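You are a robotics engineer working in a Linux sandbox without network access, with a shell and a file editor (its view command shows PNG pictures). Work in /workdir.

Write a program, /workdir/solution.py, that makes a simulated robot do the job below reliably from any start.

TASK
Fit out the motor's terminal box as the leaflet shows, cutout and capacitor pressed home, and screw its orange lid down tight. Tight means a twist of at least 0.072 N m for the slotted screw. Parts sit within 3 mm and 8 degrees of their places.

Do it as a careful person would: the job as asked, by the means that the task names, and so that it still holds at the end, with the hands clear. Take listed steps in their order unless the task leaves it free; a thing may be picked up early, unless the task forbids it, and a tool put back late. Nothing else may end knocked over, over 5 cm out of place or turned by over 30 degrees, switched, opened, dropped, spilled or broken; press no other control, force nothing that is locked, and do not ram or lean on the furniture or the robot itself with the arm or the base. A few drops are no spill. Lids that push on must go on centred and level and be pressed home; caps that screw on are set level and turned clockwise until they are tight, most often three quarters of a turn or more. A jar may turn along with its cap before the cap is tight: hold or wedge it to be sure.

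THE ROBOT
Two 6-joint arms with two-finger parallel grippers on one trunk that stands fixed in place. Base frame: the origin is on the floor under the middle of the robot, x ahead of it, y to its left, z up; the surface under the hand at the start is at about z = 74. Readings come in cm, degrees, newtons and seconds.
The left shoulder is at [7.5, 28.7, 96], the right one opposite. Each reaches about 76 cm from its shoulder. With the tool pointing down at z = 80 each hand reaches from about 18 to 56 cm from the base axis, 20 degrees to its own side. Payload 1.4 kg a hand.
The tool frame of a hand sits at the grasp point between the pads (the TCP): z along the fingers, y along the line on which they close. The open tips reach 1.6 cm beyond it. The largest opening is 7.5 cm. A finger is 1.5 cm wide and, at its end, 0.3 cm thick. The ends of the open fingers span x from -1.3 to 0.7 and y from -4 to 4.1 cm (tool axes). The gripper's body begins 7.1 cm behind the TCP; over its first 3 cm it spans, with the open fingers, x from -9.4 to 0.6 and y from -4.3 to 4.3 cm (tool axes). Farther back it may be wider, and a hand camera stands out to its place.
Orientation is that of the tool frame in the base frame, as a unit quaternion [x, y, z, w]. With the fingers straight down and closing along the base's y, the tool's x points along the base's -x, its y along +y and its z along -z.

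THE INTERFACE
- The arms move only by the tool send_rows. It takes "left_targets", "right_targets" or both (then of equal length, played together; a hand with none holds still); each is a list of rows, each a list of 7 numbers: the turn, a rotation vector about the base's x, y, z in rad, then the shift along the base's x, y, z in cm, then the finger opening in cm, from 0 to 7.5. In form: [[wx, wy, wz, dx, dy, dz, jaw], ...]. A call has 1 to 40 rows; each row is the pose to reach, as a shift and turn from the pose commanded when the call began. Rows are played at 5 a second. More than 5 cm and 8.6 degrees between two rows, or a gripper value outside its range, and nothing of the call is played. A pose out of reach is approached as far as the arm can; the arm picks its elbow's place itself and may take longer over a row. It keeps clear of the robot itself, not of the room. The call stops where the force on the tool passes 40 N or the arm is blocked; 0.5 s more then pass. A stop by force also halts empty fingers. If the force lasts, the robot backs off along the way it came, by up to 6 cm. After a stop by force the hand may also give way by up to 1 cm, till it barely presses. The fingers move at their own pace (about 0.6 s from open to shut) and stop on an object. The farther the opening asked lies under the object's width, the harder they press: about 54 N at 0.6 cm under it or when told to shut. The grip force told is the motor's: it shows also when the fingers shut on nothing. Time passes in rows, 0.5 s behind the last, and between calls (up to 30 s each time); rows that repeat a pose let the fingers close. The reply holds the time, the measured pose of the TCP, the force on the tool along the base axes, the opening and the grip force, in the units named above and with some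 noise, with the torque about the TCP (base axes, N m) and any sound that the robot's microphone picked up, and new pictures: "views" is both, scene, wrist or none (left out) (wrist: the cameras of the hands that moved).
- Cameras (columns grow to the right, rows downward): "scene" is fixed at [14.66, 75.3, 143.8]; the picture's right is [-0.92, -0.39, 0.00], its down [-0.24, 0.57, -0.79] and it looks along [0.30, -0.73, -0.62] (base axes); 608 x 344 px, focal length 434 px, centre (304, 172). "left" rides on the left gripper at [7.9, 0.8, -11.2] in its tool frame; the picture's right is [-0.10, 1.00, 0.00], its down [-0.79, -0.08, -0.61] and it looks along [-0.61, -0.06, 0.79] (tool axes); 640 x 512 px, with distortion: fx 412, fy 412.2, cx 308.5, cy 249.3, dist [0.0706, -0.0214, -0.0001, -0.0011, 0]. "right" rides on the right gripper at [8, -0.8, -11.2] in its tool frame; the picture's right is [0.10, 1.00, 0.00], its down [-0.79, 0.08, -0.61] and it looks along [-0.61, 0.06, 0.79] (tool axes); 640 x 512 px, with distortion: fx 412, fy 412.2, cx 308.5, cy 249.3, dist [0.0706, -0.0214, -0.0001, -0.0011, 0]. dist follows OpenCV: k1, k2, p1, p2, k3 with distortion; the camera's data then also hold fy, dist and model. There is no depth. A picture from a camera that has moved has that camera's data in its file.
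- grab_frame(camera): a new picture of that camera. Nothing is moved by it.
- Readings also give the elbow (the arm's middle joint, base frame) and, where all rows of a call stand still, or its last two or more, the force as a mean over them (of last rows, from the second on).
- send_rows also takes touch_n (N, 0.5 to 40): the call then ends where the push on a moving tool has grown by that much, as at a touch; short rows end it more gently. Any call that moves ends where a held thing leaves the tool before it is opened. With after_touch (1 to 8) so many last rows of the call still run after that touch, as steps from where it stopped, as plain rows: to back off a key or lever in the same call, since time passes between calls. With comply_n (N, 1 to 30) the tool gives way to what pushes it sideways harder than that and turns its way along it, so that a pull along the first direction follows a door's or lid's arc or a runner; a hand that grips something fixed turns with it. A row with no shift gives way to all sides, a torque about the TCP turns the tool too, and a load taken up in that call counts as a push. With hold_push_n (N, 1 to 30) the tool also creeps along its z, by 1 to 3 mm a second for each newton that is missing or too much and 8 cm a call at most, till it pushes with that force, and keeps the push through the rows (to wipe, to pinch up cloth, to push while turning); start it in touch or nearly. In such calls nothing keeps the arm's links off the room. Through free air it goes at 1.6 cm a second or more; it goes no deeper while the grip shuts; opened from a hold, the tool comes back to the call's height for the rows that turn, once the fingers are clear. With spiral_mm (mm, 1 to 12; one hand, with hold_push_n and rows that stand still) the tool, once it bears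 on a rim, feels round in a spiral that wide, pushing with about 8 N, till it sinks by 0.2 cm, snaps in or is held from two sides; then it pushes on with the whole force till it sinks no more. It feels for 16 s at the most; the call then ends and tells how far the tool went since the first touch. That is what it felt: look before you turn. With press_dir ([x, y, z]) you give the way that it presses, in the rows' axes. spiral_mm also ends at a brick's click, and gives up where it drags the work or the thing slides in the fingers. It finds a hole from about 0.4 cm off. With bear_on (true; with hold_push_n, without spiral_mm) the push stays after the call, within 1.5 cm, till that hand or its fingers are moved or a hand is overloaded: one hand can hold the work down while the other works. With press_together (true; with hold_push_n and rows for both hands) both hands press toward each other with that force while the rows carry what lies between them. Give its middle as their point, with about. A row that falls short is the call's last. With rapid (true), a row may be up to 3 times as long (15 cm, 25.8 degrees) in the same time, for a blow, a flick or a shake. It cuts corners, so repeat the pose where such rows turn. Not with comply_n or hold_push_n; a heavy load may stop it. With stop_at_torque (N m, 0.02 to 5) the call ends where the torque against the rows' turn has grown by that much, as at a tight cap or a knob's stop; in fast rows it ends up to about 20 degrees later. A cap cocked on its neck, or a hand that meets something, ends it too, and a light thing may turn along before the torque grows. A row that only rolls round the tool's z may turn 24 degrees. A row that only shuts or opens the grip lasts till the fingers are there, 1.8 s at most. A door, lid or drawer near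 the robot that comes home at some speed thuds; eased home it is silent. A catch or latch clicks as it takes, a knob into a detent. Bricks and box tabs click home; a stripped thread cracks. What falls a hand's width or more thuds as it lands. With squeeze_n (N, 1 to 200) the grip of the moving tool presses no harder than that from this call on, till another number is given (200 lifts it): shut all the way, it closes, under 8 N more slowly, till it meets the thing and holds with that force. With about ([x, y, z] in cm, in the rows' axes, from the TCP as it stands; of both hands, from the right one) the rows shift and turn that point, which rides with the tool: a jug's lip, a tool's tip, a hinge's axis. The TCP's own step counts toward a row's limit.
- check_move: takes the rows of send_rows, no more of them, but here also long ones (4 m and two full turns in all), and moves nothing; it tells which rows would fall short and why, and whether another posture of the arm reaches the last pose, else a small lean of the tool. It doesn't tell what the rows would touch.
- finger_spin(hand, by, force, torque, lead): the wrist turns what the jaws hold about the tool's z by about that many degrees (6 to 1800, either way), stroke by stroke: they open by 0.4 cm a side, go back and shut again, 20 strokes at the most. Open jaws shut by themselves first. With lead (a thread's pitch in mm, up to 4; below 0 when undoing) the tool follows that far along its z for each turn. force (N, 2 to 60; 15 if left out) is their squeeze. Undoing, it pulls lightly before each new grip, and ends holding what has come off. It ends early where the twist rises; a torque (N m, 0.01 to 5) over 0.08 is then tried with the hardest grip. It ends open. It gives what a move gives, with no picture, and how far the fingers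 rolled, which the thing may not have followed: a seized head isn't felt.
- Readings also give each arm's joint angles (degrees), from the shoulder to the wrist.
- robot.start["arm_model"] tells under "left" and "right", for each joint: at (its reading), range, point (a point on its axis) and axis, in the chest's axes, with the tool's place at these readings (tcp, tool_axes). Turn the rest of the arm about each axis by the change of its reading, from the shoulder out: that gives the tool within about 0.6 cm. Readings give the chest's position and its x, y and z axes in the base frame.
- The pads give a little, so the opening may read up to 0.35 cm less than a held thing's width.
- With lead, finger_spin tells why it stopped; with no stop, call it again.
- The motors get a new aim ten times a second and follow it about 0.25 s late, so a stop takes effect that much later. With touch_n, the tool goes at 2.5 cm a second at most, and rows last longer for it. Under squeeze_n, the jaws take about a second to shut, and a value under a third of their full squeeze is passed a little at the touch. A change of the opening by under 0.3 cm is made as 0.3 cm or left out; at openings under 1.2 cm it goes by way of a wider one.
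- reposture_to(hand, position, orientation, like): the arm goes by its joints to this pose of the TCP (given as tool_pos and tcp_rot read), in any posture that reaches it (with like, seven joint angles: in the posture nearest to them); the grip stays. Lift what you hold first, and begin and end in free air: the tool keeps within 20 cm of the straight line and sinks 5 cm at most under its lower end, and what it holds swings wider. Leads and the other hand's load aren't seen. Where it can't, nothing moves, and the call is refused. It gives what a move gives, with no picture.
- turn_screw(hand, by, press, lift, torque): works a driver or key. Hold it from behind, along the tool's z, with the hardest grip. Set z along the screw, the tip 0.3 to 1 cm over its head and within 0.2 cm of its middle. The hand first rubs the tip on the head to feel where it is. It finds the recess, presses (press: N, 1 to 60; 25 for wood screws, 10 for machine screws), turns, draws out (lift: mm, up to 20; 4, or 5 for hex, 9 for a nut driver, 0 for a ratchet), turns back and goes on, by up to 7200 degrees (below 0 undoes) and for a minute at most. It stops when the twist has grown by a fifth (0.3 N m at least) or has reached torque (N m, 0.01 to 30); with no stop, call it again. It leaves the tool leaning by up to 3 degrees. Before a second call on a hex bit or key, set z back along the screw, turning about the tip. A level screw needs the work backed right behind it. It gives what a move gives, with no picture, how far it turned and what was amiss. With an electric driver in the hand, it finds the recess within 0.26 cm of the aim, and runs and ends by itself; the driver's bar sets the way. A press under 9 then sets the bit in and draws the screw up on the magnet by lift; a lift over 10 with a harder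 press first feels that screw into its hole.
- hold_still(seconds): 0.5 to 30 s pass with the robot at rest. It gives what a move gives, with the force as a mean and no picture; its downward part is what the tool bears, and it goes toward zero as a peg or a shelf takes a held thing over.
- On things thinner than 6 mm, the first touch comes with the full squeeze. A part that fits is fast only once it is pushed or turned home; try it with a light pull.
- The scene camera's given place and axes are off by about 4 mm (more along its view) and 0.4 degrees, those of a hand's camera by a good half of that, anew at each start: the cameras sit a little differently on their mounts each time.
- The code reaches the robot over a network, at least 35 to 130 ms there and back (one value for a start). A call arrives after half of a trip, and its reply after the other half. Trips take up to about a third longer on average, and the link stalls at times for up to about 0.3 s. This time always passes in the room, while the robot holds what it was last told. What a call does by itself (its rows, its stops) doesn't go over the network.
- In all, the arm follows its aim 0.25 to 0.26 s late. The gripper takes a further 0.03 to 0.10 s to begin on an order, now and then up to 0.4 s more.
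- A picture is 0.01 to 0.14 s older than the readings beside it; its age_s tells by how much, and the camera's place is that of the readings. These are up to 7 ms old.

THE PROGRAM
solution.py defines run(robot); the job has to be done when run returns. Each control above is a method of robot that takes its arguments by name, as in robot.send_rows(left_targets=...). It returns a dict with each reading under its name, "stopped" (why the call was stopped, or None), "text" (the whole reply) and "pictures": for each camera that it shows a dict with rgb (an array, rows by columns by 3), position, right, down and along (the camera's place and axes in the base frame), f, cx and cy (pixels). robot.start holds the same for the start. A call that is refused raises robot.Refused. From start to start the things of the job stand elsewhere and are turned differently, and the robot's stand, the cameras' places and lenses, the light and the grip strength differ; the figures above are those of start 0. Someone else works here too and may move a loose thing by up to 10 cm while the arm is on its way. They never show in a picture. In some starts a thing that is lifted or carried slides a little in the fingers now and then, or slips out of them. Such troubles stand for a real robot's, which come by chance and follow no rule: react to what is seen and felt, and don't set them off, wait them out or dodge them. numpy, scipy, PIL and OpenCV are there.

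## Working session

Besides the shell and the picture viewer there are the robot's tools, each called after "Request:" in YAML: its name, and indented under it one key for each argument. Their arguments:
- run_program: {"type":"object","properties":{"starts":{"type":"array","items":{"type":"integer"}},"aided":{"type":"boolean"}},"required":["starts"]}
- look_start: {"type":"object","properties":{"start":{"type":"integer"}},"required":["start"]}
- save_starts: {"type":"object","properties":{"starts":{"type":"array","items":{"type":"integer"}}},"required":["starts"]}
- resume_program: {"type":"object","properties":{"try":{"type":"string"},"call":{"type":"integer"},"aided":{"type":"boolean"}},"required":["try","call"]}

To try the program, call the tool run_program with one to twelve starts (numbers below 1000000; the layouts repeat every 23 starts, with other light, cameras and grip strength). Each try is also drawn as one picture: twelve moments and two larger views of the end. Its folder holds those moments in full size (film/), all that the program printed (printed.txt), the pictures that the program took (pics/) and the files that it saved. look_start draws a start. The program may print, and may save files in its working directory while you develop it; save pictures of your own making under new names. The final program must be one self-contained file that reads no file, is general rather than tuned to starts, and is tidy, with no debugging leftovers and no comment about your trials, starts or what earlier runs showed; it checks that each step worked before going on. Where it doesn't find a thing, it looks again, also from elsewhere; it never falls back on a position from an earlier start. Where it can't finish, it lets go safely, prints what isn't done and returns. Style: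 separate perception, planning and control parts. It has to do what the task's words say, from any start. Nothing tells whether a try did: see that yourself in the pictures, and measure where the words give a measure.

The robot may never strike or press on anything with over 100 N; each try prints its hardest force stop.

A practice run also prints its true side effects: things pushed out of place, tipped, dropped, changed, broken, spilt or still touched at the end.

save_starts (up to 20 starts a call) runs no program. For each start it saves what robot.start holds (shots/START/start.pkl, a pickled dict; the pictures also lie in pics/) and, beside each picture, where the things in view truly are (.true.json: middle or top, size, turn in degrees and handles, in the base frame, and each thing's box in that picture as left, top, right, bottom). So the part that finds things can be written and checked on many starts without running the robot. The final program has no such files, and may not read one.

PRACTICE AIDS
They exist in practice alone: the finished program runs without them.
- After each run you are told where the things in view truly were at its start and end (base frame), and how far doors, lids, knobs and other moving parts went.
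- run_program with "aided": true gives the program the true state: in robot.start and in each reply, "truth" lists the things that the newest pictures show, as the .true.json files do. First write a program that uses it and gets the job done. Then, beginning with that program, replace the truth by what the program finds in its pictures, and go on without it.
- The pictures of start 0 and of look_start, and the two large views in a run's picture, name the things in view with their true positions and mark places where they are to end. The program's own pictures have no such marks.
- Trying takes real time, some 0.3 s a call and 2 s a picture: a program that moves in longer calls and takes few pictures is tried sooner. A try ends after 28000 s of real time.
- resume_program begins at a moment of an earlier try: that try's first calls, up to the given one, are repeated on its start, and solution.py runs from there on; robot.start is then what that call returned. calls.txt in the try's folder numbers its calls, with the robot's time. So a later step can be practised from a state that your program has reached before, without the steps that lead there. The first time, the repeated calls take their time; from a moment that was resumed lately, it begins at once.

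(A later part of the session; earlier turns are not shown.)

```bash
cd /workdir; cat src/10_geometry.py src/20_shapes.py src/25_parts.py
```

```text
import copy

import cv2
import numpy as np
from scipy.optimize import least_squares
from scipy.spatial import ConvexHull
from scipy.spatial.transform import Rotation

# ======================================================================================
# Geometry. Lengths are in cm; poses are 4 x 4 matrices.
# ======================================================================================

HANDS = ("left", "right")
DOWN = np.diag([-1.0, 1.0, -1.0])
UP = np.array([0.0, 0.0, 1.0])
TABLE_Z = 74.0


def axis_turn(axis, angle):
    """Rotation matrices about a coordinate axis, for an angle or an array of them (rad)."""
    angle = np.asarray(angle, float)
    out = np.zeros(angle.shape + (3, 3))
    i, j = (axis + 1) % 3, (axis + 2) % 3
    out[..., axis, axis] = 1
    out[..., i, i] = out[..., j, j] = np.cos(angle)
    out[..., j, i] = np.sin(angle)
    out[..., i, j] = -np.sin(angle)
    return out


def rx(degrees):
    return axis_turn(0, np.radians(degrees))


def ry(degrees):
    return axis_turn(1, np.radians(degrees))


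def rz(degrees):
    return axis_turn(2, np.radians(degrees))


def exp_rot(vector):
    return cv2.Rodrigues(np.asarray(vector, float))[0]


def log_rot(matrix):
    return Rotation.from_matrix(matrix).as_rotvec()


def frame(rot=np.eye(3), pos=(0, 0, 0)):
    rot, pos = np.asarray(rot, float), np.asarray(pos, float)
    out = np.zeros(np.broadcast_shapes(rot.shape[:-2], pos.shape[:-1]) + (4, 4))
    out[..., :3, :3] = rot
    out[..., :3, 3] = pos
    out[..., 3, 3] = 1
    return out


def shift(x=0.0, y=0.0, z=0.0):
    return frame(pos=(x, y, z))


def inverse(pose):
    rot = np.swapaxes(pose[..., :3, :3], -1, -2)
    return frame(rot, -(rot @ pose[..., :3, 3:])[..., 0])


def apply(pose, points):
    return np.asarray(points, float) @ np.swapaxes(pose[..., :3, :3], -1, -2) + pose[..., None, :3, 3]


def twist(pose):
    """A pose as six numbers: its rotation vector, then its position."""
    return np.r_[log_rot(pose[:3, :3]), pose[:3, 3]]


def from_twist(values):
    return frame(exp_rot(values[:3]), values[3:6])


def angle_between(pose_a, pose_b):
    cosine = (np.sum(pose_a[..., :3, :3] * pose_b[..., :3, :3], axis=(-1, -2)) - 1) / 2
    return np.degrees(np.arccos(np.clip(cosine, -1, 1)))


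def heading(vector):
    return np.degrees(np.arctan2(vector[1], vector[0]))


def wrap(degrees, period=360.0):
    return (degrees + period / 2) % period - period / 2


def unit(vector):
    return vector / (np.linalg.norm(vector, axis=-1, keepdims=True) + 1e-12)


def nearest_rotation(matrix):
    u, _, vt = np.linalg.svd(matrix)
    return u @ vt


# ======================================================================================
# Kinematics of an arm. Joints: base turn, shoulder, elbow, wrist pitch, wrist yaw, roll.
# ======================================================================================

ARM_BASE = {"left": np.array([6.0, 30.0, 96.0]), "right": np.array([6.0, -30.0, 96.0])}
SHOULDER_OUT, UPPER_ARM, WRIST_LINK = 2.0, 26.4, 7.41
FOREARM = np.array([-6.0, 0.0, 24.5])
WRIST_TO_TCP = np.array([4.4, 0.0, 16.62])
JOINT_LOW = np.radians([-145.0, -80.0, 20.0, -88.0, -88.0, -118.0])
JOINT_HIGH = np.radians([145.0, 118.0, 175.0, 88.0, 88.0, 118.0])
JOINT_STIFFNESS = np.array([80.0, 80.0, 80.0, 10.0, 10.0, 10.0])


class Arm:
    """An arm's model: the readings' own, or one corrected by a shift of the base and offsets of the joints."""

    def __init__(self, name, base_shift=np.zeros(3), offsets=np.zeros(6)):
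        self.name, self.base, self.offsets = name, ARM_BASE[name] + base_shift, offsets

    def chain(self, q):
        """The tool's pose, the joints' axes and a point on each, for one or many postures."""
        q = np.asarray(q, float)
        base = axis_turn(2, q[..., 0])
        shoulder = self.base + base[..., :, 0] * SHOULDER_OUT
        elbow = shoulder + (base @ axis_turn(1, q[..., 1]))[..., :, 2] * UPPER_ARM
        pitch_joint = elbow + base @ axis_turn(1, q[..., 1] + q[..., 2]) @ FOREARM
        pitched = base @ axis_turn(1, q[..., 1] + q[..., 2] + q[..., 3] - np.pi)
        wrist = pitch_joint - pitched[..., :, 2] * WRIST_LINK
        yawed = pitched @ axis_turn(0, q[..., 4])
        rot = yawed @ axis_turn(2, q[..., 5]) @ DOWN
        side = base[..., :, 1]
        axes = np.stack([base[..., :, 2], side, side, side, pitched[..., :, 0], yawed[..., :, 2]], -2)
        points = np.stack([self.base + 0 * wrist, shoulder, elbow, pitch_joint, wrist, wrist], -2)
        return frame(rot, wrist + rot @ WRIST_TO_TCP), axes, points

    def forward(self, q):
        return self.chain(q)[0]

    def jacobian(self, q):
        """Rows: the tool's turn (rad), then the TCP's shift (cm), for each joint."""
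        tool, axes, points = self.chain(q)
        return np.vstack([axes.T, np.cross(axes, tool[:3, 3] - points).T])

    def solve(self, tool):
        """Elbow-up joint angles for one or many tool poses; the elbow is straight where out of reach."""
        rot = tool[..., :3, :3]
        wrist = tool[..., :3, 3] - rot @ WRIST_TO_TCP - self.base
        turn = np.arctan2(wrist[..., 1], wrist[..., 0])
        local = axis_turn(2, -turn) @ rot @ DOWN
        pitch = np.arctan2(local[..., 0, 2], local[..., 2, 2])
        out = np.hypot(wrist[..., 0], wrist[..., 1]) - SHOULDER_OUT + WRIST_LINK * np.sin(pitch)
        up = wrist[..., 2] + WRIST_LINK * np.cos(pitch)
        fore = np.linalg.norm(FOREARM)
        bend = np.arccos(np.clip((out**2 + up**2 - UPPER_ARM**2 - fore**2) / (2 * UPPER_ARM * fore), -1, 1))
        shoulder = np.arctan2(out, up) - np.arctan2(fore * np.sin(bend), UPPER_ARM + fore * np.cos(bend))
        elbow = bend + np.arctan2(-FOREARM[0], FOREARM[2])
        yaw = -np.arcsin(np.clip(local[..., 1, 2], -1, 1))
        roll = np.arctan2(local[..., 1, 0], local[..., 1, 1])
        return np.stack([turn, shoulder, elbow, pitch + np.pi - shoulder - elbow, yaw, roll], -1)

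    def limits(self):
        return JOINT_LOW + np.maximum(self.offsets, 0), JOINT_HIGH + np.minimum(self.offsets, 0)

    def room(self, q):
        """Degrees left to the nearest joint limit; negative where the posture is impossible."""
        low, high = self.limits()
        return np.degrees(np.minimum(q - low, high - q).min(-1))


# ======================================================================================
# Shapes of the things, as unions of convex solids with some sharp inner edges.
# ======================================================================================


def cuboid(x0, x1, y0, y1, z0, z1):
    return np.array([(x, y, z) for x in (x0, x1) for y in (y0, y1) for z in (z0, z1)], float)


def rod(axis, centre, *sections, sides=24):
    """A body of revolution about a coordinate axis; each section is (place along it, radius)."""
    angle = np.arange(sides) * 2 * np.pi / sides
    rings = [np.c_[np.full(sides, at), r * np.cos(angle), r * np.sin(angle)] for at, r in sections]
    return np.roll(np.vstack(rings), axis, axis=1) + centre


def line(a, b, spacing=0.35):
    """Samples of a straight edge; each row is a point and the edge's direction."""
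    a, b = np.array(a, float), np.array(b, float)
    count = max(2, int(np.linalg.norm(b - a) / spacing))
    along = (np.arange(count)[:, None] + 0.5) / count
    return np.c_[a + along * (b - a), np.tile(unit(b - a), (count, 1))]


def outline(corners, spacing=0.35):
    return np.vstack([line(a, b, spacing) for a, b in zip(corners, np.roll(corners, -1, 0))])


def rectangle(x, y, z, half_x, half_y, spacing=0.35):
    signs = np.array([(-1, -1, 0), (1, -1, 0), (1, 1, 0), (-1, 1, 0)])
    return outline(signs * (half_x, half_y, 0) + (x, y, z), spacing)


def cuboid_edges(half_x, half_y, z0, z1, spacing=0.2):
    posts = [line((i * half_x, j * half_y, z0), (i * half_x, j * half_y, z1), spacing) for i, j in CORNERS]
    return np.vstack(posts + [rectangle(0, 0, z, half_x, half_y, spacing) for z in (z0, z1)])


def circle(x, y, z, radius, count=10):
    angle = np.arange(count) * 2 * np.pi / count
    cos, sin = np.cos(angle), np.sin(angle)
    return np.c_[x + radius * cos, y + radius * sin, np.full(count, z), -sin, cos, 0 * cos]


class Shape:
    def __init__(self, solids, edges=(), spacing=0.15):
        self.solids = [np.asarray(s, float) for s in solids]
        self.faces = [np.unique(ConvexHull(s).equations.round(6), axis=0) for s in self.solids]
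        self.edges = np.vstack(edges) if len(edges) else np.zeros((0, 6))
        self.points = np.vstack(self.solids)
        self.spacing = spacing

    def hides(self, points, eye, skin=0.03):
        """Which points (own frame) lie inside or behind this shape, seen from the eye."""
        ray = eye - points
        length = np.linalg.norm(ray, axis=1)
        ray = ray / length[:, None]
        hidden = np.zeros(len(points), bool)
        for faces in self.faces:
            slope = ray @ faces[:, :3].T
            reach = -(points @ faces[:, :3].T + faces[:, 3] + skin) / np.where(slope == 0, 1e-12, slope)
            enter = np.where(slope < 0, reach, 0).max(1)
            hidden |= np.maximum(enter, 0) < np.minimum(np.where(slope >= 0, reach, np.inf).min(1), length)
        return hidden


CORNERS = ((-1, -1), (-1, 1), (1, -1), (1, 1))

# The box's frame: origin in the middle of the rim, y along the motor's shaft towards the fan, z up.
BOX_X, BOX_Y, BOX_WALL, BOX_HEIGHT, BOX_FLOOR = 5.2, 6.4, 0.3, 2.7, -2.1
RIM_Z = TABLE_Z + 14.6
HOLES = np.array([(4.3 * i, 5.5 * j, 0.0) for i, j in CORNERS])
NOTCH_HALF, NOTCH_DEPTH = 0.75, 1.6
SOCKET = np.array([-3.0, -2.7, -1.5])
PEGS = np.array([-3.0, 2.2, BOX_FLOOR])
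CLIPS = np.array([0.8, 0.0, -1.9])


def box_shape():
    a, b, wall, low = BOX_X, BOX_Y, BOX_WALL, -BOX_HEIGHT
    solids = [
        cuboid(-a, a, -b, b, low, BOX_FLOOR),
        cuboid(-a, wall - a, -b, b, low, 0),
        cuboid(a - wall, a, -b, b, low, 0),
        cuboid(-a, a, b - wall, b, low, 0),
        cuboid(-a, -NOTCH_HALF, -b, wall - b, low, 0),
        cuboid(NOTCH_HALF, a, -b, wall - b, low, 0),
        cuboid(-a, a, -b, wall - b, low, -NOTCH_DEPTH),
    ]
    edges = [line((-a, b, 0), (a, b, 0)), line((-3.8, b - wall, 0), (3.8, b - wall, 0))]
    edges += [rectangle(*SOCKET, 0.9, 1.1, 0.25)]
    for s in (-1, 1):
        edges += [line((s * a, -b, 0), (s * a, b, 0)), line((s * (a - wall), -5, 0), (s * (a - wall), 5, 0))]
        edges += [line((s * 1.2, -b, 0), (s * a, -b, 0)), line((s * 1.2, wall - b, 0), (s * 3.8, wall - b, 0))]
        edges += [circle(SOCKET[0], SOCKET[1] + s * 0.5, SOCKET[2], 0.2, 8)]
        for side in (1.0, 1.8):
            edges += [line((CLIPS[0] - 1.2, s * side, CLIPS[2]), (CLIPS[0] + 1.2, s * side, CLIPS[2]))]
    for x, y, _ in HOLES:
        edges += [circle(x, y, -0.05, 0.6, 14), circle(x, y, -0.05, 0.26)]
    return Shape(solids, edges, 0.4)


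BOX = box_shape()

# A finger in the tool's frame: z, then the x of its two edges and its thickness at that z.
FINGER = np.array([(1.5, -0.52, 0.57, 0.25), (0.1, -1.85, 0.6, 0.49), (-1.3, -3.06, 0.6, 0.75), (-5.0, -5.7, 0.6, 2.3)])
FINGER_ROOT = np.array([FINGER[-1], (-7.1, -9.2, 0.7, 2.7)])
TIP_Z, FULL_OPENING = FINGER[0, 0], 7.5
CAMERA_MOUNT = {
    "left": frame(exp_rot(np.radians([-28.45, -31.37, 91.75])), (7.96, 0.81, -11.21)),
    "right": frame(exp_rot(np.radians([-30.59, -27.74, 81.07])), (7.96, -0.81, -11.21)),
}


def finger_shape(opening, sections=FINGER):
    def corners(side, z, back, front, thickness):
        return [(x, side * (opening / 2 + y), z) for x in (back, front) for y in (max(0, -0.03 * z), thickness)]

    pairs = list(zip(sections[:-1], sections[1:]))
    return Shape([corners(side, *a) + corners(side, *b) for side in (-1, 1) for a, b in pairs], spacing=0.12)


def brick(half_x, half_y, half_z):
    return cuboid(-half_x, half_x, -half_y, half_y, -half_z, half_z)


def block_shape():
    holes = [circle(0, y, 0.75, 0.2, 8) for y in (-0.8, 0.8)]
    return Shape([brick(0.8, 1.9, 0.75)], [cuboid_edges(0.78, 1.88, -0.73, 0.73, 0.15)] + holes, 0.12)


def cutout_shape():
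    pins = [rod(2, (0, y, 0), (-1.22, 0.11), (-1.18, 0.145), (-0.68, 0.145), sides=12) for y in (-0.5, 0.5)]
    return Shape([brick(0.8, 1.0, 0.68)] + pins, [cuboid_edges(0.78, 0.98, -0.66, 0.66, 0.12)], 0.1)


def grommet_shape():
    flanges = [cuboid(-1.05, 1.05, s * 0.2, s * 0.7, -0.94, 0.94) for s in (-1, 1)]
    core = [cuboid(-0.71, 0.71, -0.2, 0.2, -0.64, 0.94), rod(1, (0, 0, 0.15), (-0.8, 0.5), (0.8, 0.5))]
    half = np.array([(1.05, -0.7), (1.05, -0.2), (0.71, -0.2), (0.71, 0.2), (1.05, 0.2), (1.05, 0.7)])
    return Shape(flanges + core, [outline(np.c_[np.vstack([half, -half]), np.full(12, 0.94)], 0.1)], 0.1)


def capacitor_shape():
    return Shape([rod(1, (0, 0, 0), (-2.7, 1.35), (-2.6, 1.45), (2.55, 1.45), (2.7, 1.3), sides=48)], [], 0.12)


LID_PLATE, LID_TOP, HOOD_X, HOOD_Y = 0.4, 3.4, 2.6, 4.2


def lid_shape():
    solids = [cuboid(-BOX_X, BOX_X, -BOX_Y, BOX_Y, 0, LID_PLATE), cuboid(-HOOD_X, HOOD_X, -HOOD_Y, HOOD_Y, 0, LID_TOP)]
    return Shape(solids, [circle(x, y, LID_PLATE, 0.28, 12) for x, y, _ in HOLES], 0.3)


HEAD_RADIUS, HEAD_HEIGHT, SHANK_RADIUS, SHANK_LENGTH = 0.46, 0.33, 0.25, 1.46


def screw_shape():
    head = rod(2, (0, 0, 0), (0, HEAD_RADIUS), (HEAD_HEIGHT - 0.05, HEAD_RADIUS), (HEAD_HEIGHT, HEAD_RADIUS - 0.05))
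    shank = rod(2, (0, 0, 0), (-SHANK_LENGTH, 0.19), (0.07 - SHANK_LENGTH, SHANK_RADIUS), (0, SHANK_RADIUS))
    return Shape([head, shank], [], 0.07)


# ======================================================================================
# The parts: how they rest, how they are held and where they belong in the box's frame.
# ======================================================================================

X, Y, Z = np.eye(3)
FLAT_RESTS = [np.eye(3), ry(90), rx(90), rx(180)]


class Part:
    """A hold is (closing axis, width, points of the part that may lie between the pads)."""

    def __init__(self, name, shape, rests, holds, pads, seat, turns=(0, 180), push=0.0, entry=0.0):
        self.name, self.shape, self.holds, self.pads = name, shape, holds, pads
        self.rests = [frame(r, (0, 0, TABLE_Z - (shape.points @ r[2]).min())) for r in rests]
        self.seats = [frame(rz(turn), seat) for turn in turns]
        self.push, self.entry = push, entry
        self.low, self.high = shape.points.min(0), shape.points.max(0)
        self.radius = np.linalg.norm(self.high - self.low) / 2

    def resting(self, rest, place, yaw):
        return frame(rz(yaw), (place[0], place[1], 0)) @ self.rests[rest]


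SMALL_PADS = [(-0.15, 0.75), (0.0, 1.05), (0.1, 1.3)]
BLOCK = Part("terminal block", block_shape(), FLAT_RESTS,
             [(Y, 3.8, [(0, 0, 0)]), (X, 1.6, [(0, 0, 0)]), (Z, 1.5, [(0, 0, 0)])],
             SMALL_PADS, PEGS + (0, 0, 0.75), push=10, entry=1.0)
CUTOUT = Part("thermal cutout", cutout_shape(), FLAT_RESTS,
              [(Y, 2.0, [(0, 0, 0.1)]), (X, 1.6, [(0, 0, 0.1)])],
              SMALL_PADS, SOCKET + (0, 0, 0.68), push=30, entry=0.54)
CAPACITOR = Part("capacitor", capacitor_shape(), [np.eye(3)],
                 [(X, 2.9, [(0, 0, 0)]), (Y, 6.2, [(0, -0.4, 0)])],
                 [(-0.1, 0.7), (0.0, 1.0)], CLIPS + (0, 0, 1.45), turns=(0,), push=30, entry=1.0)
GROMMET = Part("grommet", grommet_shape(), FLAT_RESTS,
               [(Y, 1.4, [(0, 0, 0.1)]), (X, 2.1, [(0, 0, 0.1)])],
               SMALL_PADS, (0, BOX_WALL / 2 - BOX_Y, -0.96), push=10, entry=1.9)
LID = Part("lid", lid_shape(), [np.eye(3)],
           [(X, 2 * HOOD_X, [(0, y, 2.1) for y in (0, -1.5, 1.5)])],
           [(-0.3, 0.5), (0.0, 1.0)], (0, 0, 0), push=3, entry=0.0)
SCREW = Part("screw", screw_shape(), [ry(81)],
             [(Y, 2 * HEAD_RADIUS, [(0, 0, HEAD_HEIGHT / 2)])],
             [(-0.1, 1.25), (0.15, 1.25)], (0, 0, 0), turns=range(0, 360, 10), push=2, entry=1.0)
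FITTINGS = (BLOCK, CUTOUT, CAPACITOR, GROMMET)
```

```bash
cd /workdir; cat src/30_vision.py src/35_finding.py src/50_control.py
```

```text
# ======================================================================================
# Perception: pictures, and fitting shapes to them.
# ======================================================================================


class View:
    """A picture with the camera's pose in the base frame and a mask of what the own hand hides."""

    def __init__(self, picture):
        self.rgb = np.ascontiguousarray(picture["rgb"])
        self.image = cv2.GaussianBlur(self.rgb.astype(np.float32), (0, 0), 0.7)
        self.size = np.array(self.rgb.shape[1::-1])
        self.focal = np.array([picture["f"], picture.get("fy", picture["f"])], float)
        self.centre = np.array([picture["cx"], picture["cy"]], float)
        self.dist = np.array(picture.get("dist", np.zeros(5)), float)
        axes = np.array([picture["right"], picture["down"], picture["along"]], float).T
        self.pose = frame(nearest_rotation(axes), picture["position"])
        self.blind = np.zeros(self.rgb.shape[:2], bool)

    def lens(self, local):
        """Pixels of points given in the camera's frame."""
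        xy = np.clip(local[..., :2] / np.maximum(local[..., 2:], 0.5), -1.6, 1.6)
        x, y = xy[..., 0], xy[..., 1]
        k1, k2, p1, p2, k3 = self.dist
        r2 = x * x + y * y
        radial = 1 + r2 * (k1 + r2 * (k2 + r2 * k3))
        bent = [x * radial + 2 * p1 * x * y + p2 * (r2 + 2 * x * x), y * radial + p1 * (r2 + 2 * y * y) + 2 * p2 * x * y]
        return np.stack(bent, -1) * self.focal + self.centre

    def project(self, points, pose=np.eye(4)):
        return self.lens(apply(inverse(self.pose) @ pose, points))

    def rays(self, pixels):
        pixels = np.asarray(pixels, float).reshape(-1, 2)
        local = np.c_[(pixels - self.centre) / self.focal, np.ones(len(pixels))]
        for _ in range(5):
            local[:, :2] += (pixels - self.lens(local)) / self.focal
        return unit(local @ self.pose[:3, :3].T)

    def on_level(self, pixels, z):
        rays = self.rays(pixels)
        return self.pose[:3, 3] + rays * (z - self.pose[2, 3]) / np.minimum(rays[:, 2:], -1e-3)

    def inside(self, pixels, border=3):
        return np.all((pixels > border) & (pixels < self.size - 1 - border), axis=-1)

    def lookup(self, mask, pixels):
        at = np.clip(np.round(pixels).astype(int), 0, self.size - 1)
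        return mask[at[..., 1], at[..., 0]]

    def sees(self, pixels, border=3):
        return self.inside(pixels, border) & ~self.lookup(self.blind, pixels)

    def paint(self, shape, pose, grow=0):
        """The mask that a shape covers."""
        mask = np.zeros(self.rgb.shape[:2], np.uint8)
        for solid in shape.solids:
            hull = cv2.convexHull(self.project(solid, pose).astype(np.float32))
            cv2.fillConvexPoly(mask, np.round(hull * 16).astype(np.int32), 1, shift=4)
        return grown(mask, grow)


def grown(mask, pixels):
    """A mask widened by so many pixels, or narrowed if the number is negative."""
    if pixels == 0:
        return mask > 0
    disc = cv2.getStructuringElement(cv2.MORPH_ELLIPSE, (2 * abs(pixels) + 1,) * 2)
    return (cv2.dilate if pixels > 0 else cv2.erode)(mask.astype(np.uint8), disc) > 0


def sample(image, pixels):
    at = np.asarray(pixels, np.float32)
    return cv2.remap(image, at[..., 0], at[..., 1], cv2.INTER_LINEAR, borderMode=cv2.BORDER_REPLICATE)


def silhouette(view, shape, pose):
    """Samples of the shape's outer contour, directed so that their normals point outwards."""
    hulls, samples = [], []
    for solid in shape.solids:
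        flat = view.project(solid, pose)
        order = cv2.convexHull(flat.astype(np.float32), returnPoints=False).ravel()
        hulls.append(flat[order])
        loop = solid[np.r_[order, order[0]]]
        steps = np.diff(loop, axis=0)
        ends = np.r_[0, np.cumsum(np.linalg.norm(steps, axis=1))]
        at = np.arange(shape.spacing / 2, ends[-1], shape.spacing)
        side = np.searchsorted(ends, at) - 1
        along = unit(steps[side])
        samples.append(np.c_[loop[side] + along * (at - ends[side])[:, None], along])
    samples = np.vstack(samples)
    pixels, normals = pixels_and_normals(view, samples, pose)
    probe = pixels + 1.5 * normals
    free = np.ones(len(samples), bool)
    for hull in hulls:
        steps = np.roll(hull, -1, 0) - hull
        offset = probe[:, None] - hull
        free &= (steps[:, 0] * offset[..., 1] - steps[:, 1] * offset[..., 0]).min(1) < 0
    return samples[free]


def pixels_and_normals(view, samples, pose):
    pixels = view.project(samples[:, :3], pose)
    along = unit(view.project(samples[:, :3] + 0.01 * samples[:, 3:], pose) - pixels)
    return pixels, along[:, ::-1] * (1, -1)


def find_edges(image, pixels, normals, reach):
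    """Offset and strength of the best edge on each normal: any in a colour image, a falling one in a map."""
    steps = np.arange(-reach - 1.5, reach + 1.51, 0.5)
    across = pixels[:, None] + steps[None, :, None] * normals[:, None]
    along = (normals[:, ::-1] * (1, -1))[:, None]
    values = sum(sample(image, across + k * along) for k in (-1, 0, 1)) / 3
    change = values[:, :-2] - values[:, 2:]
    slope = np.linalg.norm(change, axis=2) if image.ndim == 3 else 255 * change
    steps = steps[1:-1]
    peak = (slope[:, 1:-1] >= slope[:, :-2]) & (slope[:, 1:-1] > slope[:, 2:])
    merit = np.where(peak, np.sqrt(np.clip(slope[:, 1:-1], 0, 60)) * np.exp(-((steps[1:-1] / reach) ** 2)), 0)
    best, row = merit.argmax(1) + 1, np.arange(len(pixels))
    before, at, after = slope[row, best - 1], slope[row, best], slope[row, best + 1]
    fine = np.clip(0.5 * (before - after) / np.minimum(before - 2 * at + after, -1e-6), -1, 1)
    return steps[best] + 0.5 * fine, np.where(merit.max(1) > 0, at, 0)


class Fit:
    """A shape's pose, with what the picture told about it (an information matrix in the shape's axes)."""

    def __init__(self, pose, information=np.zeros((6, 6)), share=0.0, count=0):
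        self.pose, self.information, self.share, self.count = pose, information, share, count


def belief(turn, place):
    """An information matrix from uncertainties about three axes (degrees) and along them (cm)."""
    return np.diag(1 / np.r_[np.radians(np.broadcast_to(turn, 3)), np.broadcast_to(place, 3)] ** 2)


def fit_shape(view, shape, pose, prior, reaches, region=None, covered=None, anchor=None):
    """Moves a shape till its edges lie on the picture's, or its contour on that of a region map."""
    anchor = pose if anchor is None else anchor
    image = view.image if region is None else region
    result = Fit(pose)
    for reach in reaches:
        samples = silhouette(view, shape, pose)
        if region is None and len(shape.edges):
            eye = (inverse(pose) @ view.pose)[:3, 3]
            inner = shape.edges[~shape.hides(shape.edges[:, :3], eye)]
            samples = np.vstack([samples, inner])
        pixels, normals = pixels_and_normals(view, samples, pose)
        usable = view.sees(pixels)
        if covered is not None:
            usable &= ~view.lookup(covered, pixels)
        if usable.sum() < 8:
            return Fit(pose)
        points, pixels, normals = samples[usable, :3], pixels[usable], normals[usable]
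        offset, strength = find_edges(image, pixels, normals, reach)
        found, scale = pixels + offset[:, None] * normals, max(0.5, reach / 4)
        for _ in range(4):
            now = view.project(points, pose)
            miss = np.sum((found - now) * normals, 1)
            nudged = [view.project(points, pose @ from_twist(step)) for step in 1e-3 * np.eye(6)]
            slope = np.stack([np.sum((n - now) * normals, 1) for n in nudged], 1) * 1e3
            weight = (strength > 5) * np.minimum(strength / 15, 1) / (1 + (miss / scale) ** 2) / (2 * scale) ** 2
            information = slope.T @ (slope * weight[:, None])
            pull = slope.T @ (weight * miss) - prior @ twist(inverse(anchor) @ pose)
            pose = pose @ from_twist(np.linalg.solve(information + prior, pull))
        good = (strength > 5) & (np.abs(miss) < 2 * scale)
        result = Fit(pose, information, good.mean(), int(good.sum()))
    return result


def redness(view):
    """A soft map of the box's red and the lid's orange."""
    red, green, blue = np.moveaxis(view.image, 2, 0)
    return np.clip(((red - (green + blue) / 2) / (red + 15) - 0.33) / 0.12, 0, 1)


def best_shift(view, shape, pose, region, reach):
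    """The pose moved across the line of sight to where the shape covers the region best."""
    step, pad = 3, reach // 3
    vote = np.where(view.blind, 0, 2 * region - 1).astype(np.float32)[::step, ::step]
    mask = view.paint(shape, pose)[::step, ::step].astype(np.float32)
    score = cv2.matchTemplate(np.pad(vote, pad), mask, cv2.TM_CCORR)
    move = (np.array(cv2.minMaxLoc(score)[3]) - pad) * step
    here = view.project(pose[None, :3, 3])
    before, after = view.rays(np.vstack([here, here + move]))
    return frame(pose[:3, :3], pose[:3, 3] + (after - before) * np.linalg.norm(pose[:3, 3] - view.pose[:3, 3]))


# ======================================================================================
# Perception: calibrating the arms, and finding the box and the parts.
# ======================================================================================

BODY_ROW = 368
ARM_SPREAD = np.r_[np.radians([0.6, 0.6, 0.6, 3.0, 3.0, 3.0]), 0.3, 0.3, 0.2]


def find_mount(views):
    """Where the camera truly sits on its hand, from the outline of the open fingers in several pictures."""
    view = copy.copy(views[0])
    view.pose, view.blind = CAMERA_MOUNT[view.hand], np.zeros_like(view.blind)
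    view.blind[330:] = True
    brightest = np.sort([v.image.mean(2) for v in views], axis=0)[-2:].mean(0)
    darkness = (-np.log(brightest + 12) / 4).astype(np.float32)
    fit = fit_shape(view, finger_shape(FULL_OPENING), np.eye(4), belief(0.15, 0.3), (16, 12, 8, 5, 3, 2, 2), darkness)
    return inverse(fit.pose) @ view.pose if fit.share > 0.6 else view.pose


def locate_box(view, guess, reach=60, covered=None):
    red = redness(view)
    if reach > 16:
        guess = best_shift(view, BOX, guess, red, reach)
    rough = fit_shape(view, BOX, guess, belief(3, 2), (16, 10, 6, 4), red, covered)
    return fit_shape(view, BOX, rough.pose, belief(3, 2), (4, 3, 2, 2), covered=covered)


def calibrate(sightings, box):
    """Both arms' models and the box's pose from sightings: (hand, joints read, box in the tool's frame, fit)."""
    ahead = Arm("left").solve(frame(DOWN, ARM_BASE["left"] + (30, 0, -10)))

    def corrected(name, values):
        plain = Arm(name)
        cancel = (plain.forward(ahead) - plain.forward(ahead + values[:6]))[:3, 3]
        return Arm(name, cancel + values[6:], values[:6])

    def unpack(values):
        arms = {name: corrected(name, v) for name, v in zip(HANDS, values[:18].reshape(2, 9))}
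        return arms, box @ frame(rz(values[18]), (*values[19:], 0))

    floor = np.diag(np.r_[[0.003] * 3, [0.08] * 3] ** 2)
    weights = [np.linalg.cholesky(np.linalg.inv(4 * np.linalg.inv(s[3].information) + floor)).T for s in sightings]
    spread = np.r_[ARM_SPREAD, ARM_SPREAD, 20, 10, 10]

    def misses(values):
        arms, pose = unpack(values)
        seen = [arms[hand].forward(read + arms[hand].offsets) @ relative for hand, read, relative, _ in sightings]
        return np.array([w @ twist(inverse(s) @ pose) for w, s in zip(weights, seen)])

    values, trust = np.zeros(len(spread)), np.ones((len(sightings), 1))
    for _ in range(4):
        values = least_squares(lambda v: np.r_[(trust * misses(v)).ravel(), v / spread], values, x_scale=spread).x
        miss = np.linalg.norm(misses(values), axis=1)
        trust = 1 / np.sqrt(1 + (miss[:, None] / 4) ** 4)
    return *unpack(values), miss


# ======================================================================================
# Control of one arm. Poses and postures are true ones: the readings corrected by the calibration.
# ======================================================================================


class Trouble(Exception):
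    """A step went wrong in a way that looking again and starting over may mend."""


class Hand:
    def __init__(self, robot, name):
        self.robot, self.name = robot, name
        self.told, self.arm, self.mount = Arm(name), Arm(name), CAMERA_MOUNT[name]
        self.take(robot.start)
        self.command, self.lead = self.read.copy(), np.zeros(6)
        self.jaw = float(np.clip(self.opening, 0, FULL_OPENING))

    def take(self, reply):
        """Fuses the rounded joint angles and the rounded tool pose of a reply."""
        name, side = self.name, 1 if self.name == "left" else -1
        angles = np.radians(reply[name + "_joint angles"])[[0, 1, 3, 4, 5, 6]]
        joints = (angles - (0, 0, 0, 0, np.pi / 2, 0)) * (-side, 1, 1, 1, side, side)
        tool = frame(Rotation.from_quat(reply[name + "_tcp_rot"]).as_matrix(), reply[name + "_tool_pos"])
        model = self.told.forward(joints)
        miss = np.r_[log_rot(tool[:3, :3] @ model[:3, :3].T), tool[:3, 3] - model[:3, 3], np.zeros(6)]
        scale = np.r_[[1e-3] * 3, [7e-3] * 3, [6e-4] * 6]
        rows = np.vstack([self.told.jacobian(joints), np.eye(6)]) / scale[:, None]
        self.read = joints + np.linalg.lstsq(rows, miss / scale, rcond=None)[0]
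        self.opening, self.force = reply[name + "_opening"], np.array(reply[name + "_force"])
        self.reply = reply

    @property
    def posture(self):
        return self.read + self.arm.offsets

    @property
    def pose(self):
        return self.arm.forward(self.posture)

    def send(self, commands, pace=1.0, **options):
        """Plays commands (joint angles as they are read), split into rows of a length the robot takes."""
        rows, last = [], self.command
        for command in commands:
            step = np.abs(command - last)
            probe = self.told.forward(last + (command - last) * np.linspace(0, 1, 9)[:, None])
            length = np.linalg.norm(np.diff(probe[:, :3, 3], axis=0), axis=1).max() * 8 / 3.5
            turn = max(angle_between(probe[:-1], probe[1:]).max() * 8 / 7.0, np.degrees(step.max()) / 9.0)
            count = int(max(length, turn) / pace) + 1
            rows += [last + (command - last) * k / count for k in range(1, count + 1)]
            last = command
        for first in range(0, len(rows), 22):
            chunk = np.array(rows[first : first + 22])
            origin = self.told.forward(self.command)
            targets = [[*log_rot(t[:3, :3] @ origin[:3, :3].T), *(t[:3, 3] - origin[:3, 3]), self.jaw] for t in self.told.forward(chunk)]
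            self.take(self.robot.send_rows(**{self.name + "_targets": np.array(targets).tolist()}, **options))
            self.command = chunk[-1]
            if self.reply["stopped"] or "out of reach" in self.reply["text"]:
                self.command, self.lead = self.read.copy(), np.zeros(6)
                raise Trouble(f"the {self.name} arm was stopped ({self.reply['stopped'] or 'out of reach'})")

    def follow(self, postures, pace=1.0, **options):
        self.send([q - self.arm.offsets + self.lead for q in postures], pace, **options)

    def reach(self, pose, pace=0.5, **options):
        """Goes straight to a pose."""
        here = self.pose
        turn, way = log_rot(pose[:3, :3] @ here[:3, :3].T), pose[:3, 3] - here[:3, 3]
        count = int(max(np.linalg.norm(way) / 3.0, np.degrees(np.linalg.norm(turn)) / 6.0) / pace) + 1
        shares = np.arange(1, count + 1) / count
        poses = np.array([frame(exp_rot(s * turn) @ here[:3, :3], here[:3, 3] + s * way) for s in shares])
        self.follow(self.arm.solve(poses), **options)

    def settle(self, pose, tolerance=(0.08, 0.08, 0.2), tries=4, point=(0, 0, TIP_Z)):
        """Goes to a pose in free air and corrects the command till the arm has come to rest close to it."""
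        goal = self.arm.solve(pose)
        for _ in range(tries):
            self.reach(pose)
            miss = (apply(pose, [point]) - apply(self.pose, [point]))[0]
            if np.all(np.abs(miss) < tolerance) and angle_between(pose, self.pose) < 1.0:
                return True
            self.lead = np.clip(self.lead + 0.7 * (goal - self.posture), -0.08, 0.08)
        return False

    def set_jaw(self, opening, squeeze=200):
        self.jaw = float(np.clip(opening, 0, FULL_OPENING))
        self.send([self.command], squeeze_n=squeeze)

    def look(self):
        view = View(self.robot.grab_frame(camera=self.name)["pictures"][self.name])
        view.read = self.told.solve(view.pose @ inverse(CAMERA_MOUNT[self.name]))
        view.hand, view.opening = self.name, self.opening
        view.pose = self.mount
        view.blind = view.paint(finger_shape(self.opening, np.vstack([FINGER, FINGER_ROOT[1:]])), np.eye(4), 3)
        view.blind[BODY_ROW:] = True
        return self.place(view)

    def place(self, view):
        """Gives one of this hand's views the camera pose that the present calibration implies."""
        view.tool = self.arm.forward(view.read + self.arm.offsets)
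        view.pose = view.tool @ self.mount
        return view
```

```bash
cd /workdir; cat src/40_planning.py
```

```text
# ======================================================================================
# Planning: what is in the way, free paths, viewpoints, grasps and regrasps.
# ======================================================================================

FAR = 4.0
JOINT_REACH = np.array([40.0, 40.0, 35.0, 22.0, 16.0, 10.0])


class Obstacle:
    """A cuboid whose edges along its z may be rounded, as far as to a cylinder."""

    def __init__(self, pose, half, rounding=0.0):
        self.pose, self.half, self.rounding = pose, np.array(half, float), rounding
        self.extent = np.abs(pose[:3, :3]) @ self.half

    def distance(self, points):
        out = np.abs((points - self.pose[:3, 3]) @ self.pose[:3, :3]) - self.half
        section = out[:, :2] + self.rounding
        side = np.linalg.norm(np.maximum(section, 0), axis=1) + np.minimum(section.max(1), 0) - self.rounding
        return np.hypot(np.maximum(side, 0), np.maximum(out[:, 2], 0)) + np.minimum(np.maximum(side, out[:, 2]), 0)


def bounds(pose, points):
    low, high = np.min(points, 0), np.max(points, 0)
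    return Obstacle(pose @ frame(pos=(low + high) / 2), (high - low) / 2)


def part_obstacles(part, pose):
    if part is CAPACITOR:
        return [Obstacle(pose @ frame(rx(90), (0, -0.4, 0)), (1.45, 1.45, 3.1), 1.45)]
    return [bounds(pose, solid) for solid in part.shape.solids] if part is LID else [bounds(pose, part.shape.points)]


def motor_obstacles(box):
    def barrel(y0, y1, radius):
        return Obstacle(box @ frame(rx(90), (0, (y0 + y1) / 2, -8.3)), (radius, radius, (y1 - y0) / 2), radius)

    things = [barrel(-7, 7, 5.7), barrel(7, 10, 5.0), barrel(-9.6, -7, 3.6), barrel(-11.8, -9, 0.8)]
    things += [bounds(box, cuboid(-6.5, 6.5, -4.5, 4.5, -14.6, -13.8))] + [bounds(box, s) for s in BOX.solids]
    things += [Obstacle(box @ shift(x, y, -1.2), (0.6, 0.6, 1.2), 0.6) for x, y, _ in HOLES]
    things += [bounds(box, cuboid(-0.9, 0.9, -1.1, 1.1, -0.6, 0) + SOCKET)]
    for side in (-1, 1):
        things += [bounds(box, cuboid(x - 0.2, x + 0.2, side, side * 1.8, 0, 1.9) + CLIPS) for x in (-1.65, 1.65)]
    return things


STAND = [
    bounds(np.eye(4), cuboid(-8, 17, -42, 42, 85.5, 89.5)),
    Obstacle(shift(-3, 0, 130), (4, 4, 42), 4),
    Obstacle(shift(5, 0, 60), (9, 9, 27), 9),
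]


def ball_grid(xs, ys, z, radius):
    return [(x, y, z, radius) for x in xs for y in ys]


def hand_balls(name, opening):
    """Spheres (x, y, z, radius) in the tool's frame that stand for the fingers, the gripper and its camera."""
    sections, balls = np.vstack([FINGER, FINGER_ROOT[1:]])[::-1], []
    for z in (1.37, 1.0, 0.55, 0.0, -0.7, -1.5, -2.4, -3.5, -4.8, -6.2):
        back, front, thick = (np.interp(z, sections[:, 0], sections[:, k]) for k in (1, 2, 3))
        count = int(np.ceil((front - back - thick) / max(0.45, 0.9 * thick))) + 1
        xs = np.linspace(back + thick / 2, front - thick / 2, count)
        balls += ball_grid(xs, np.array([-1, 1]) * (opening + thick) / 2, z, thick / 2 * (1 if z > -1 else 1.25))
    balls += ball_grid(np.linspace(-8.3, -0.5, 4), np.linspace(-3.3, 3.3, 4), -8.5, 1.9)
    camera = CAMERA_MOUNT[name][:3, 3] - CAMERA_MOUNT[name][:3, 2]
    balls += [(*camera, 2.4), (-4.4, 0, -12.5, 3.7), (-4.4, 0, -16.6, 4.0)]
    return np.array(balls + ball_grid((0.8, 2.8, 4.8), (camera[1] / 2,), -12.0, 1.1))


def carried_balls(part, grip):
    axes = [np.linspace(a, b, int((b - a) / 1.6) + 2) for a, b in zip(part.low, part.high)]
    points = np.stack(np.meshgrid(*axes), -1).reshape(-1, 3)
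    return np.c_[apply(grip, points), np.full(len(points), 0.1)]


def place_balls(arm, postures, balls):
    """Centres and radii of the hand's spheres and then the arm's, for an array of postures."""
    tool, axes, joints = arm.chain(postures)
    shoulder, elbow, pitch, wrist = (joints[:, k] for k in (1, 2, 3, 4))
    links = [wrist + 4.5 * axes[:, 4], pitch] + [pitch + t * (elbow - pitch) for t in (0.2, 0.4, 0.6, 0.8, 1)]
    links += [shoulder + t * (elbow - shoulder) for t in (0.7, 0.45, 0.2)]
    radii = np.r_[balls[:, 3], 3.3, 4.5, 4, 4, 4.5, 5, 5, 4, 4, 4]
    return np.concatenate([apply(tool, balls[:, :3]), np.stack(links, 1)], 1), radii


def arm_obstacles(arm, posture, opening):
    """An arm at rest, for the other one to keep away from."""
    tool, _, joints = arm.chain(posture)
    things = [bounds(tool, cuboid(-9.4, 1, -3 - opening / 2, 3 + opening / 2, -20, TIP_Z))]
    things += [bounds(tool, cuboid(0, 11, -3, 3, -14.5, -9.5))]
    for a, b in zip(joints[1:4], joints[2:5]):
        turn = Rotation.align_vectors([b - a], [Z])[0].as_matrix()
        things.append(Obstacle(frame(turn, (a + b) / 2), (5.5, 5.5, np.linalg.norm(b - a) / 2 + 5), 5.5))
    return things


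class Space:
    """The room in which one arm may move."""

    def __init__(self, arm, obstacles, floor=TABLE_Z):
        self.arm, self.name, self.obstacles, self.floor = arm, arm.name, STAND + list(obstacles), floor

    def distance(self, points, reach):
        """How far points are from the nearest obstacle, where that is less than reach."""
        gap = np.full(len(points), float(reach))
        low, high = points.min(0) - reach, points.max(0) + reach
        for thing in self.obstacles:
            centre = thing.pose[:3, 3]
            if np.all(centre + thing.extent > low) and np.all(centre - thing.extent < high):
                near = np.flatnonzero(np.abs(points[:, 2] - centre[2]) < thing.extent[2] + reach)
                near = near[np.all(np.abs(points[near, :2] - centre[:2]) < thing.extent[:2] + reach, 1)]
                gap[near] = np.minimum(gap[near], thing.distance(points[near]))
        return gap

    def gaps(self, postures, balls):
        """The clearance of each of the hand's spheres, then of the arm's, for each posture."""
        centres, radii = place_balls(self.arm, postures, balls)
        gap = self.distance(centres.reshape(-1, 3), FAR + 5).reshape(centres.shape[:2])
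        gap = np.minimum(gap, centres[..., 2] - self.floor)
        hand = slice(0, len(balls))
        for own in (centres[:, -1:], centres[:, -2:-1], centres[:, -3:-2], self.arm.base - 2 * Z):
            gap[:, hand] = np.minimum(gap[:, hand], np.linalg.norm(centres[:, hand] - own, axis=2) - 5.5)
        return np.minimum(gap - radii, FAR)[:, :-1]

    def clearance(self, postures, balls):
        return self.gaps(np.atleast_2d(postures), balls).min(1)

    def strain(self, postures):
        """A cost that grows towards the joints' limits and a straight elbow; infinite beyond them."""
        room = self.arm.room(postures)
        bend = np.degrees(postures[..., 2] - JOINT_LOW[2])
        cost = (np.maximum(12 - room, 0) / 6) ** 2 + (np.maximum(30 - bend, 0) / 15) ** 2
        return np.where(room > 3, cost, np.inf)

    def work_cost(self, tools, opening, touch=0.1):
        """The cost of working at these tool poses; only the fingertips may come as close as touch."""
        postures = self.arm.solve(tools)
        cost = self.strain(postures)
        open_ = np.flatnonzero(np.isfinite(cost))
        if len(open_):
            balls = hand_balls(self.name, opening)
            need = np.r_[np.interp(balls[:, 2], (-7, -2, 0.5), (0.6, 0.3, touch)), np.full(9, 1.0)]
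            spare = (self.gaps(postures[open_], balls) - need) / (need + 0.3 - touch)
            least = spare.min(1)
            cost[open_] += np.where(least > 0, 1.5 * np.maximum(1 - least, 0) ** 2, np.inf)
        return cost


def between(a, b, step=1.5):
    count = int(np.linalg.norm((b - a) * JOINT_REACH) / step) + 1
    return a + (b - a) * np.arange(1, count + 1)[:, None] / count


def plan_path(space, start, goal, balls, rng):
    """Postures from start to goal that keep well clear except near these two; None if none are found."""
    ends = np.array([start, goal])
    at_ends = space.clearance(ends, balls) - 0.15
    low, high = space.arm.limits()
    low, high = np.minimum(low + 0.07, ends.min(0)), np.maximum(high - 0.07, ends.max(0))

    def free_part(a, b, margin):
        steps = between(a, b)
        away = np.linalg.norm((steps[:, None] - ends) * JOINT_REACH, axis=2)
        need = np.minimum(margin, (at_ends + 0.06 * margin * away).min(1))
        for first in range(0, len(steps), 12):
            blocked = space.clearance(steps[first : first + 12], balls) < need[first : first + 12]
            if blocked.any():
                return steps[: first + blocked.argmax()], False
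        return steps, True

    def grow(tree, target, margin):
        near = int(np.argmin(np.linalg.norm((np.array([q for q, _ in tree]) - target) * JOINT_REACH, axis=1)))
        steps, whole = free_part(tree[near][0], target, margin)
        if len(steps):
            tree.append((steps[-1] if whole else steps[len(steps) * 2 // 3], near))
        return len(steps) > 0, whole

    def branch(tree):
        path, at = [], len(tree) - 1
        while at is not None:
            path.append(tree[at][0])
            at = tree[at][1]
        return path

    for margin, rounds in ((3.0, 120), (1.8, 250), (0.9, 400)):
        if free_part(start, goal, margin)[1]:
            return [start, goal]
        trees = [[(start, None)], [(goal, None)]]
        for k in range(rounds):
            own, other = trees[k % 2], trees[1 - k % 2]
            spread = rng.choice([0.15, 0.4, 0.9])
            target = np.clip(ends[k % 2] + rng.normal(0, spread, 6) - (0, spread, 0, 0, 0, 0), low, high)
            if grow(own, target, margin)[0] and grow(other, own[-1][0], margin)[1]:
                path = branch(trees[0])[::-1] + branch(trees[1])[1:]
                for _ in range(12):
                    i = rng.integers(len(path) - 2) if len(path) > 2 else 0
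                    j = rng.integers(i + 1, len(path) - 1) if len(path) > 2 else 0
                    a, b = (path[n] + rng.random() * (path[n + 1] - path[n]) for n in (i, j))
                    if free_part(a, b, margin)[1]:
                        path = path[: i + 1] + [a, b] + path[j + 1 :]
                return path
    return None


class Grasps:
    """All ways to hold a part: the tool's pose in the part's frame, the width and a cost for each."""

    def __init__(self, part):
        tools, self.width, self.cost = [], [], []
        for rank, (axis, width, centres) in enumerate(part.holds):
            across = np.roll(axis, 1)
            for side in (axis, -axis):
                turns = np.array([np.cross(side, across), side, across]).T @ ry(np.arange(0, 360, 5))
                for off_centre, centre in enumerate(centres):
                    for shallow, (x, z) in enumerate(part.pads):
                        tools.append(frame(turns, centre - turns @ (x, 0, z)))
                        self.width += [width] * len(turns)
                        self.cost += [0.3 * rank + 0.4 * shallow + 0.6 * (off_centre > 0)] * len(turns)
        self.tool, self.width, self.cost = np.vstack(tools), np.array(self.width), np.array(self.cost)


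def lean_cost(tools):
    """Upright tools are preferred, and those whose camera looks down on the work."""
    lean = np.degrees(np.arccos(np.clip(-tools[..., 2, 2], -1, 1)))
    sight = np.degrees(np.arccos(np.clip(0.5 * tools[..., 2, 0] - 0.866 * tools[..., 2, 2], -1, 1)))
    return np.where(lean < 66, (lean / 40) ** 2 + (sight / 65) ** 4, np.inf)


class Station:
    """A pose at which a part is taken or left, with the jaws' spare opening and the height to come from."""

    def __init__(self, pose, spare, rise, touch=0.1):
        self.pose, self.spare, self.rise, self.touch = pose, spare, rise, touch

    def rough_costs(self, space, grasps):
        tools = self.pose @ grasps.tool
        cost = lean_cost(tools)
        open_ = np.flatnonzero(np.isfinite(cost))
        cost[open_] += space.strain(space.arm.solve(tools[open_]))
        return cost

    def costs(self, space, grasps, wanted):
        """The cost of each wanted grasp here, with the straight way up from it."""
        cost = np.where(wanted, self.rough_costs(space, grasps), np.inf)
        for width in np.unique(grasps.width):
            opening = min(width + self.spare, FULL_OPENING)
            for height, weight in ((0, 1.0), (self.rise, 0.3), (self.rise / 3, 0.0)):
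                open_ = np.flatnonzero(np.isfinite(cost) & (grasps.width == width))
                more = space.work_cost(shift(z=height) @ self.pose @ grasps.tool[open_], opening, self.touch)
                cost[open_] += np.where(np.isfinite(more), weight * np.minimum(more, 99), np.inf)
        return cost


class Move:
    """One pick and place: by which hand, with which grasp, and whereto."""

    def __init__(self, hand, tool, width, target, final, cost):
        self.hand, self.tool, self.width, self.target, self.final, self.cost = hand, tool, width, target, final, cost


def plan_moves(part, source, goals, stops, spaces, bias=0.0):
    """The cheapest chain of moves from a station to one of the goals, by way of stops on the bench if needed."""
    grasps = Grasps(part)
    own = np.tile(grasps.cost + 4.0, len(spaces))
    everything = np.ones(len(own), bool)

    def exact(station, wanted):
        return np.concatenate([station.costs(s, grasps, w) for s, w in zip(spaces, np.split(wanted, len(spaces)))])

    def move(column, target, final, cost):
        hand, index = divmod(column, len(grasps.cost))
        return Move(spaces[hand].name, grasps.tool[index], grasps.width[index], target, final, cost)

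    take = exact(source, everything) + own + bias
    at_goals = np.array([exact(goal, everything) for goal in goals])
    leave = 2 * at_goals.min(0)
    if not (np.isfinite(take).any() and np.isfinite(leave).any()):
        return None
    column = int(np.argmin(take + leave))
    best = [move(column, goals[at_goals[:, column].argmin()], True, (take + leave)[column])]
    if best[0].cost < take.min() + leave.min() + 4.0:
        return best
    stops = stops()
    table = np.array([np.concatenate([s.rough_costs(space, grasps) for space in spaces]) for s in stops])
    checked = np.zeros(len(stops), bool)
    for most in (2, 3, 4):
        while len(stops):
            held, rested = [take], []
            for _ in range(most - 1):
                rested.append((held[-1] + table).min(1))
                held.append((rested[-1][:, None] + table).min(0) + own)
            column = int(np.argmin(held[-1] + leave))
            cost = (held[-1] + leave)[column]
            if not cost < best[0].cost:
                break
            moves, used = [move(column, goals[at_goals[:, column].argmin()], True, cost)], []
            for before, at_stop in zip(held[-2::-1], rested[::-1]):
                used.append(int(np.argmin(at_stop + table[:, column])))
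                column = int(np.argmin(before + table[used[-1]]))
                moves.insert(0, move(column, stops[used[-1]], False, cost))
            if checked[used].all():
                best = moves
                break
            for row in set(used):
                if not checked[row]:
                    table[row], checked[row] = exact(stops[row], np.isfinite(table[row])), True
        if np.isfinite(best[0].cost):
            return best
    return None


def viewpoints(space, target, distances, opening, rng, steepest=50.0, aim=(0.0, -0.27), count=2500, keep=300):
    """Postures from which the hand's camera has a free view of a point, each with a cost."""
    slant, around, spin = steepest * np.sqrt(rng.random(count)), *rng.uniform(0, 360, (2, count))
    camera = rz(around) @ ry(180 - slant) @ rz(spin)
    sight = camera @ unit(np.array([*aim, 1.0]))
    distance = rng.uniform(*distances, count)
    eyes = target - sight * distance[:, None]
    postures = space.arm.solve(frame(camera, eyes) @ inverse(CAMERA_MOUNT[space.name]))
    cost = space.strain(postures) + (np.degrees(np.arccos(-sight[:, 2])) / steepest) ** 2 + distance / distances[1]
    keep = np.argsort(cost)[: min(keep, np.isfinite(cost).sum())]
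    if not len(keep):
        return postures[:0], cost[:0]
    postures, cost, eyes = postures[keep], cost[keep], eyes[keep]
    way = target + (eyes - target)[:, None] * np.linspace(0.2, 1, 12)[:, None]
    in_sight = space.distance(way.reshape(-1, 3), 2).reshape(len(eyes), -1).min(1) > 1.2
    good = in_sight & (space.clearance(postures, hand_balls(space.name, opening)) > 2.5)
    return postures[good], cost[good]
```

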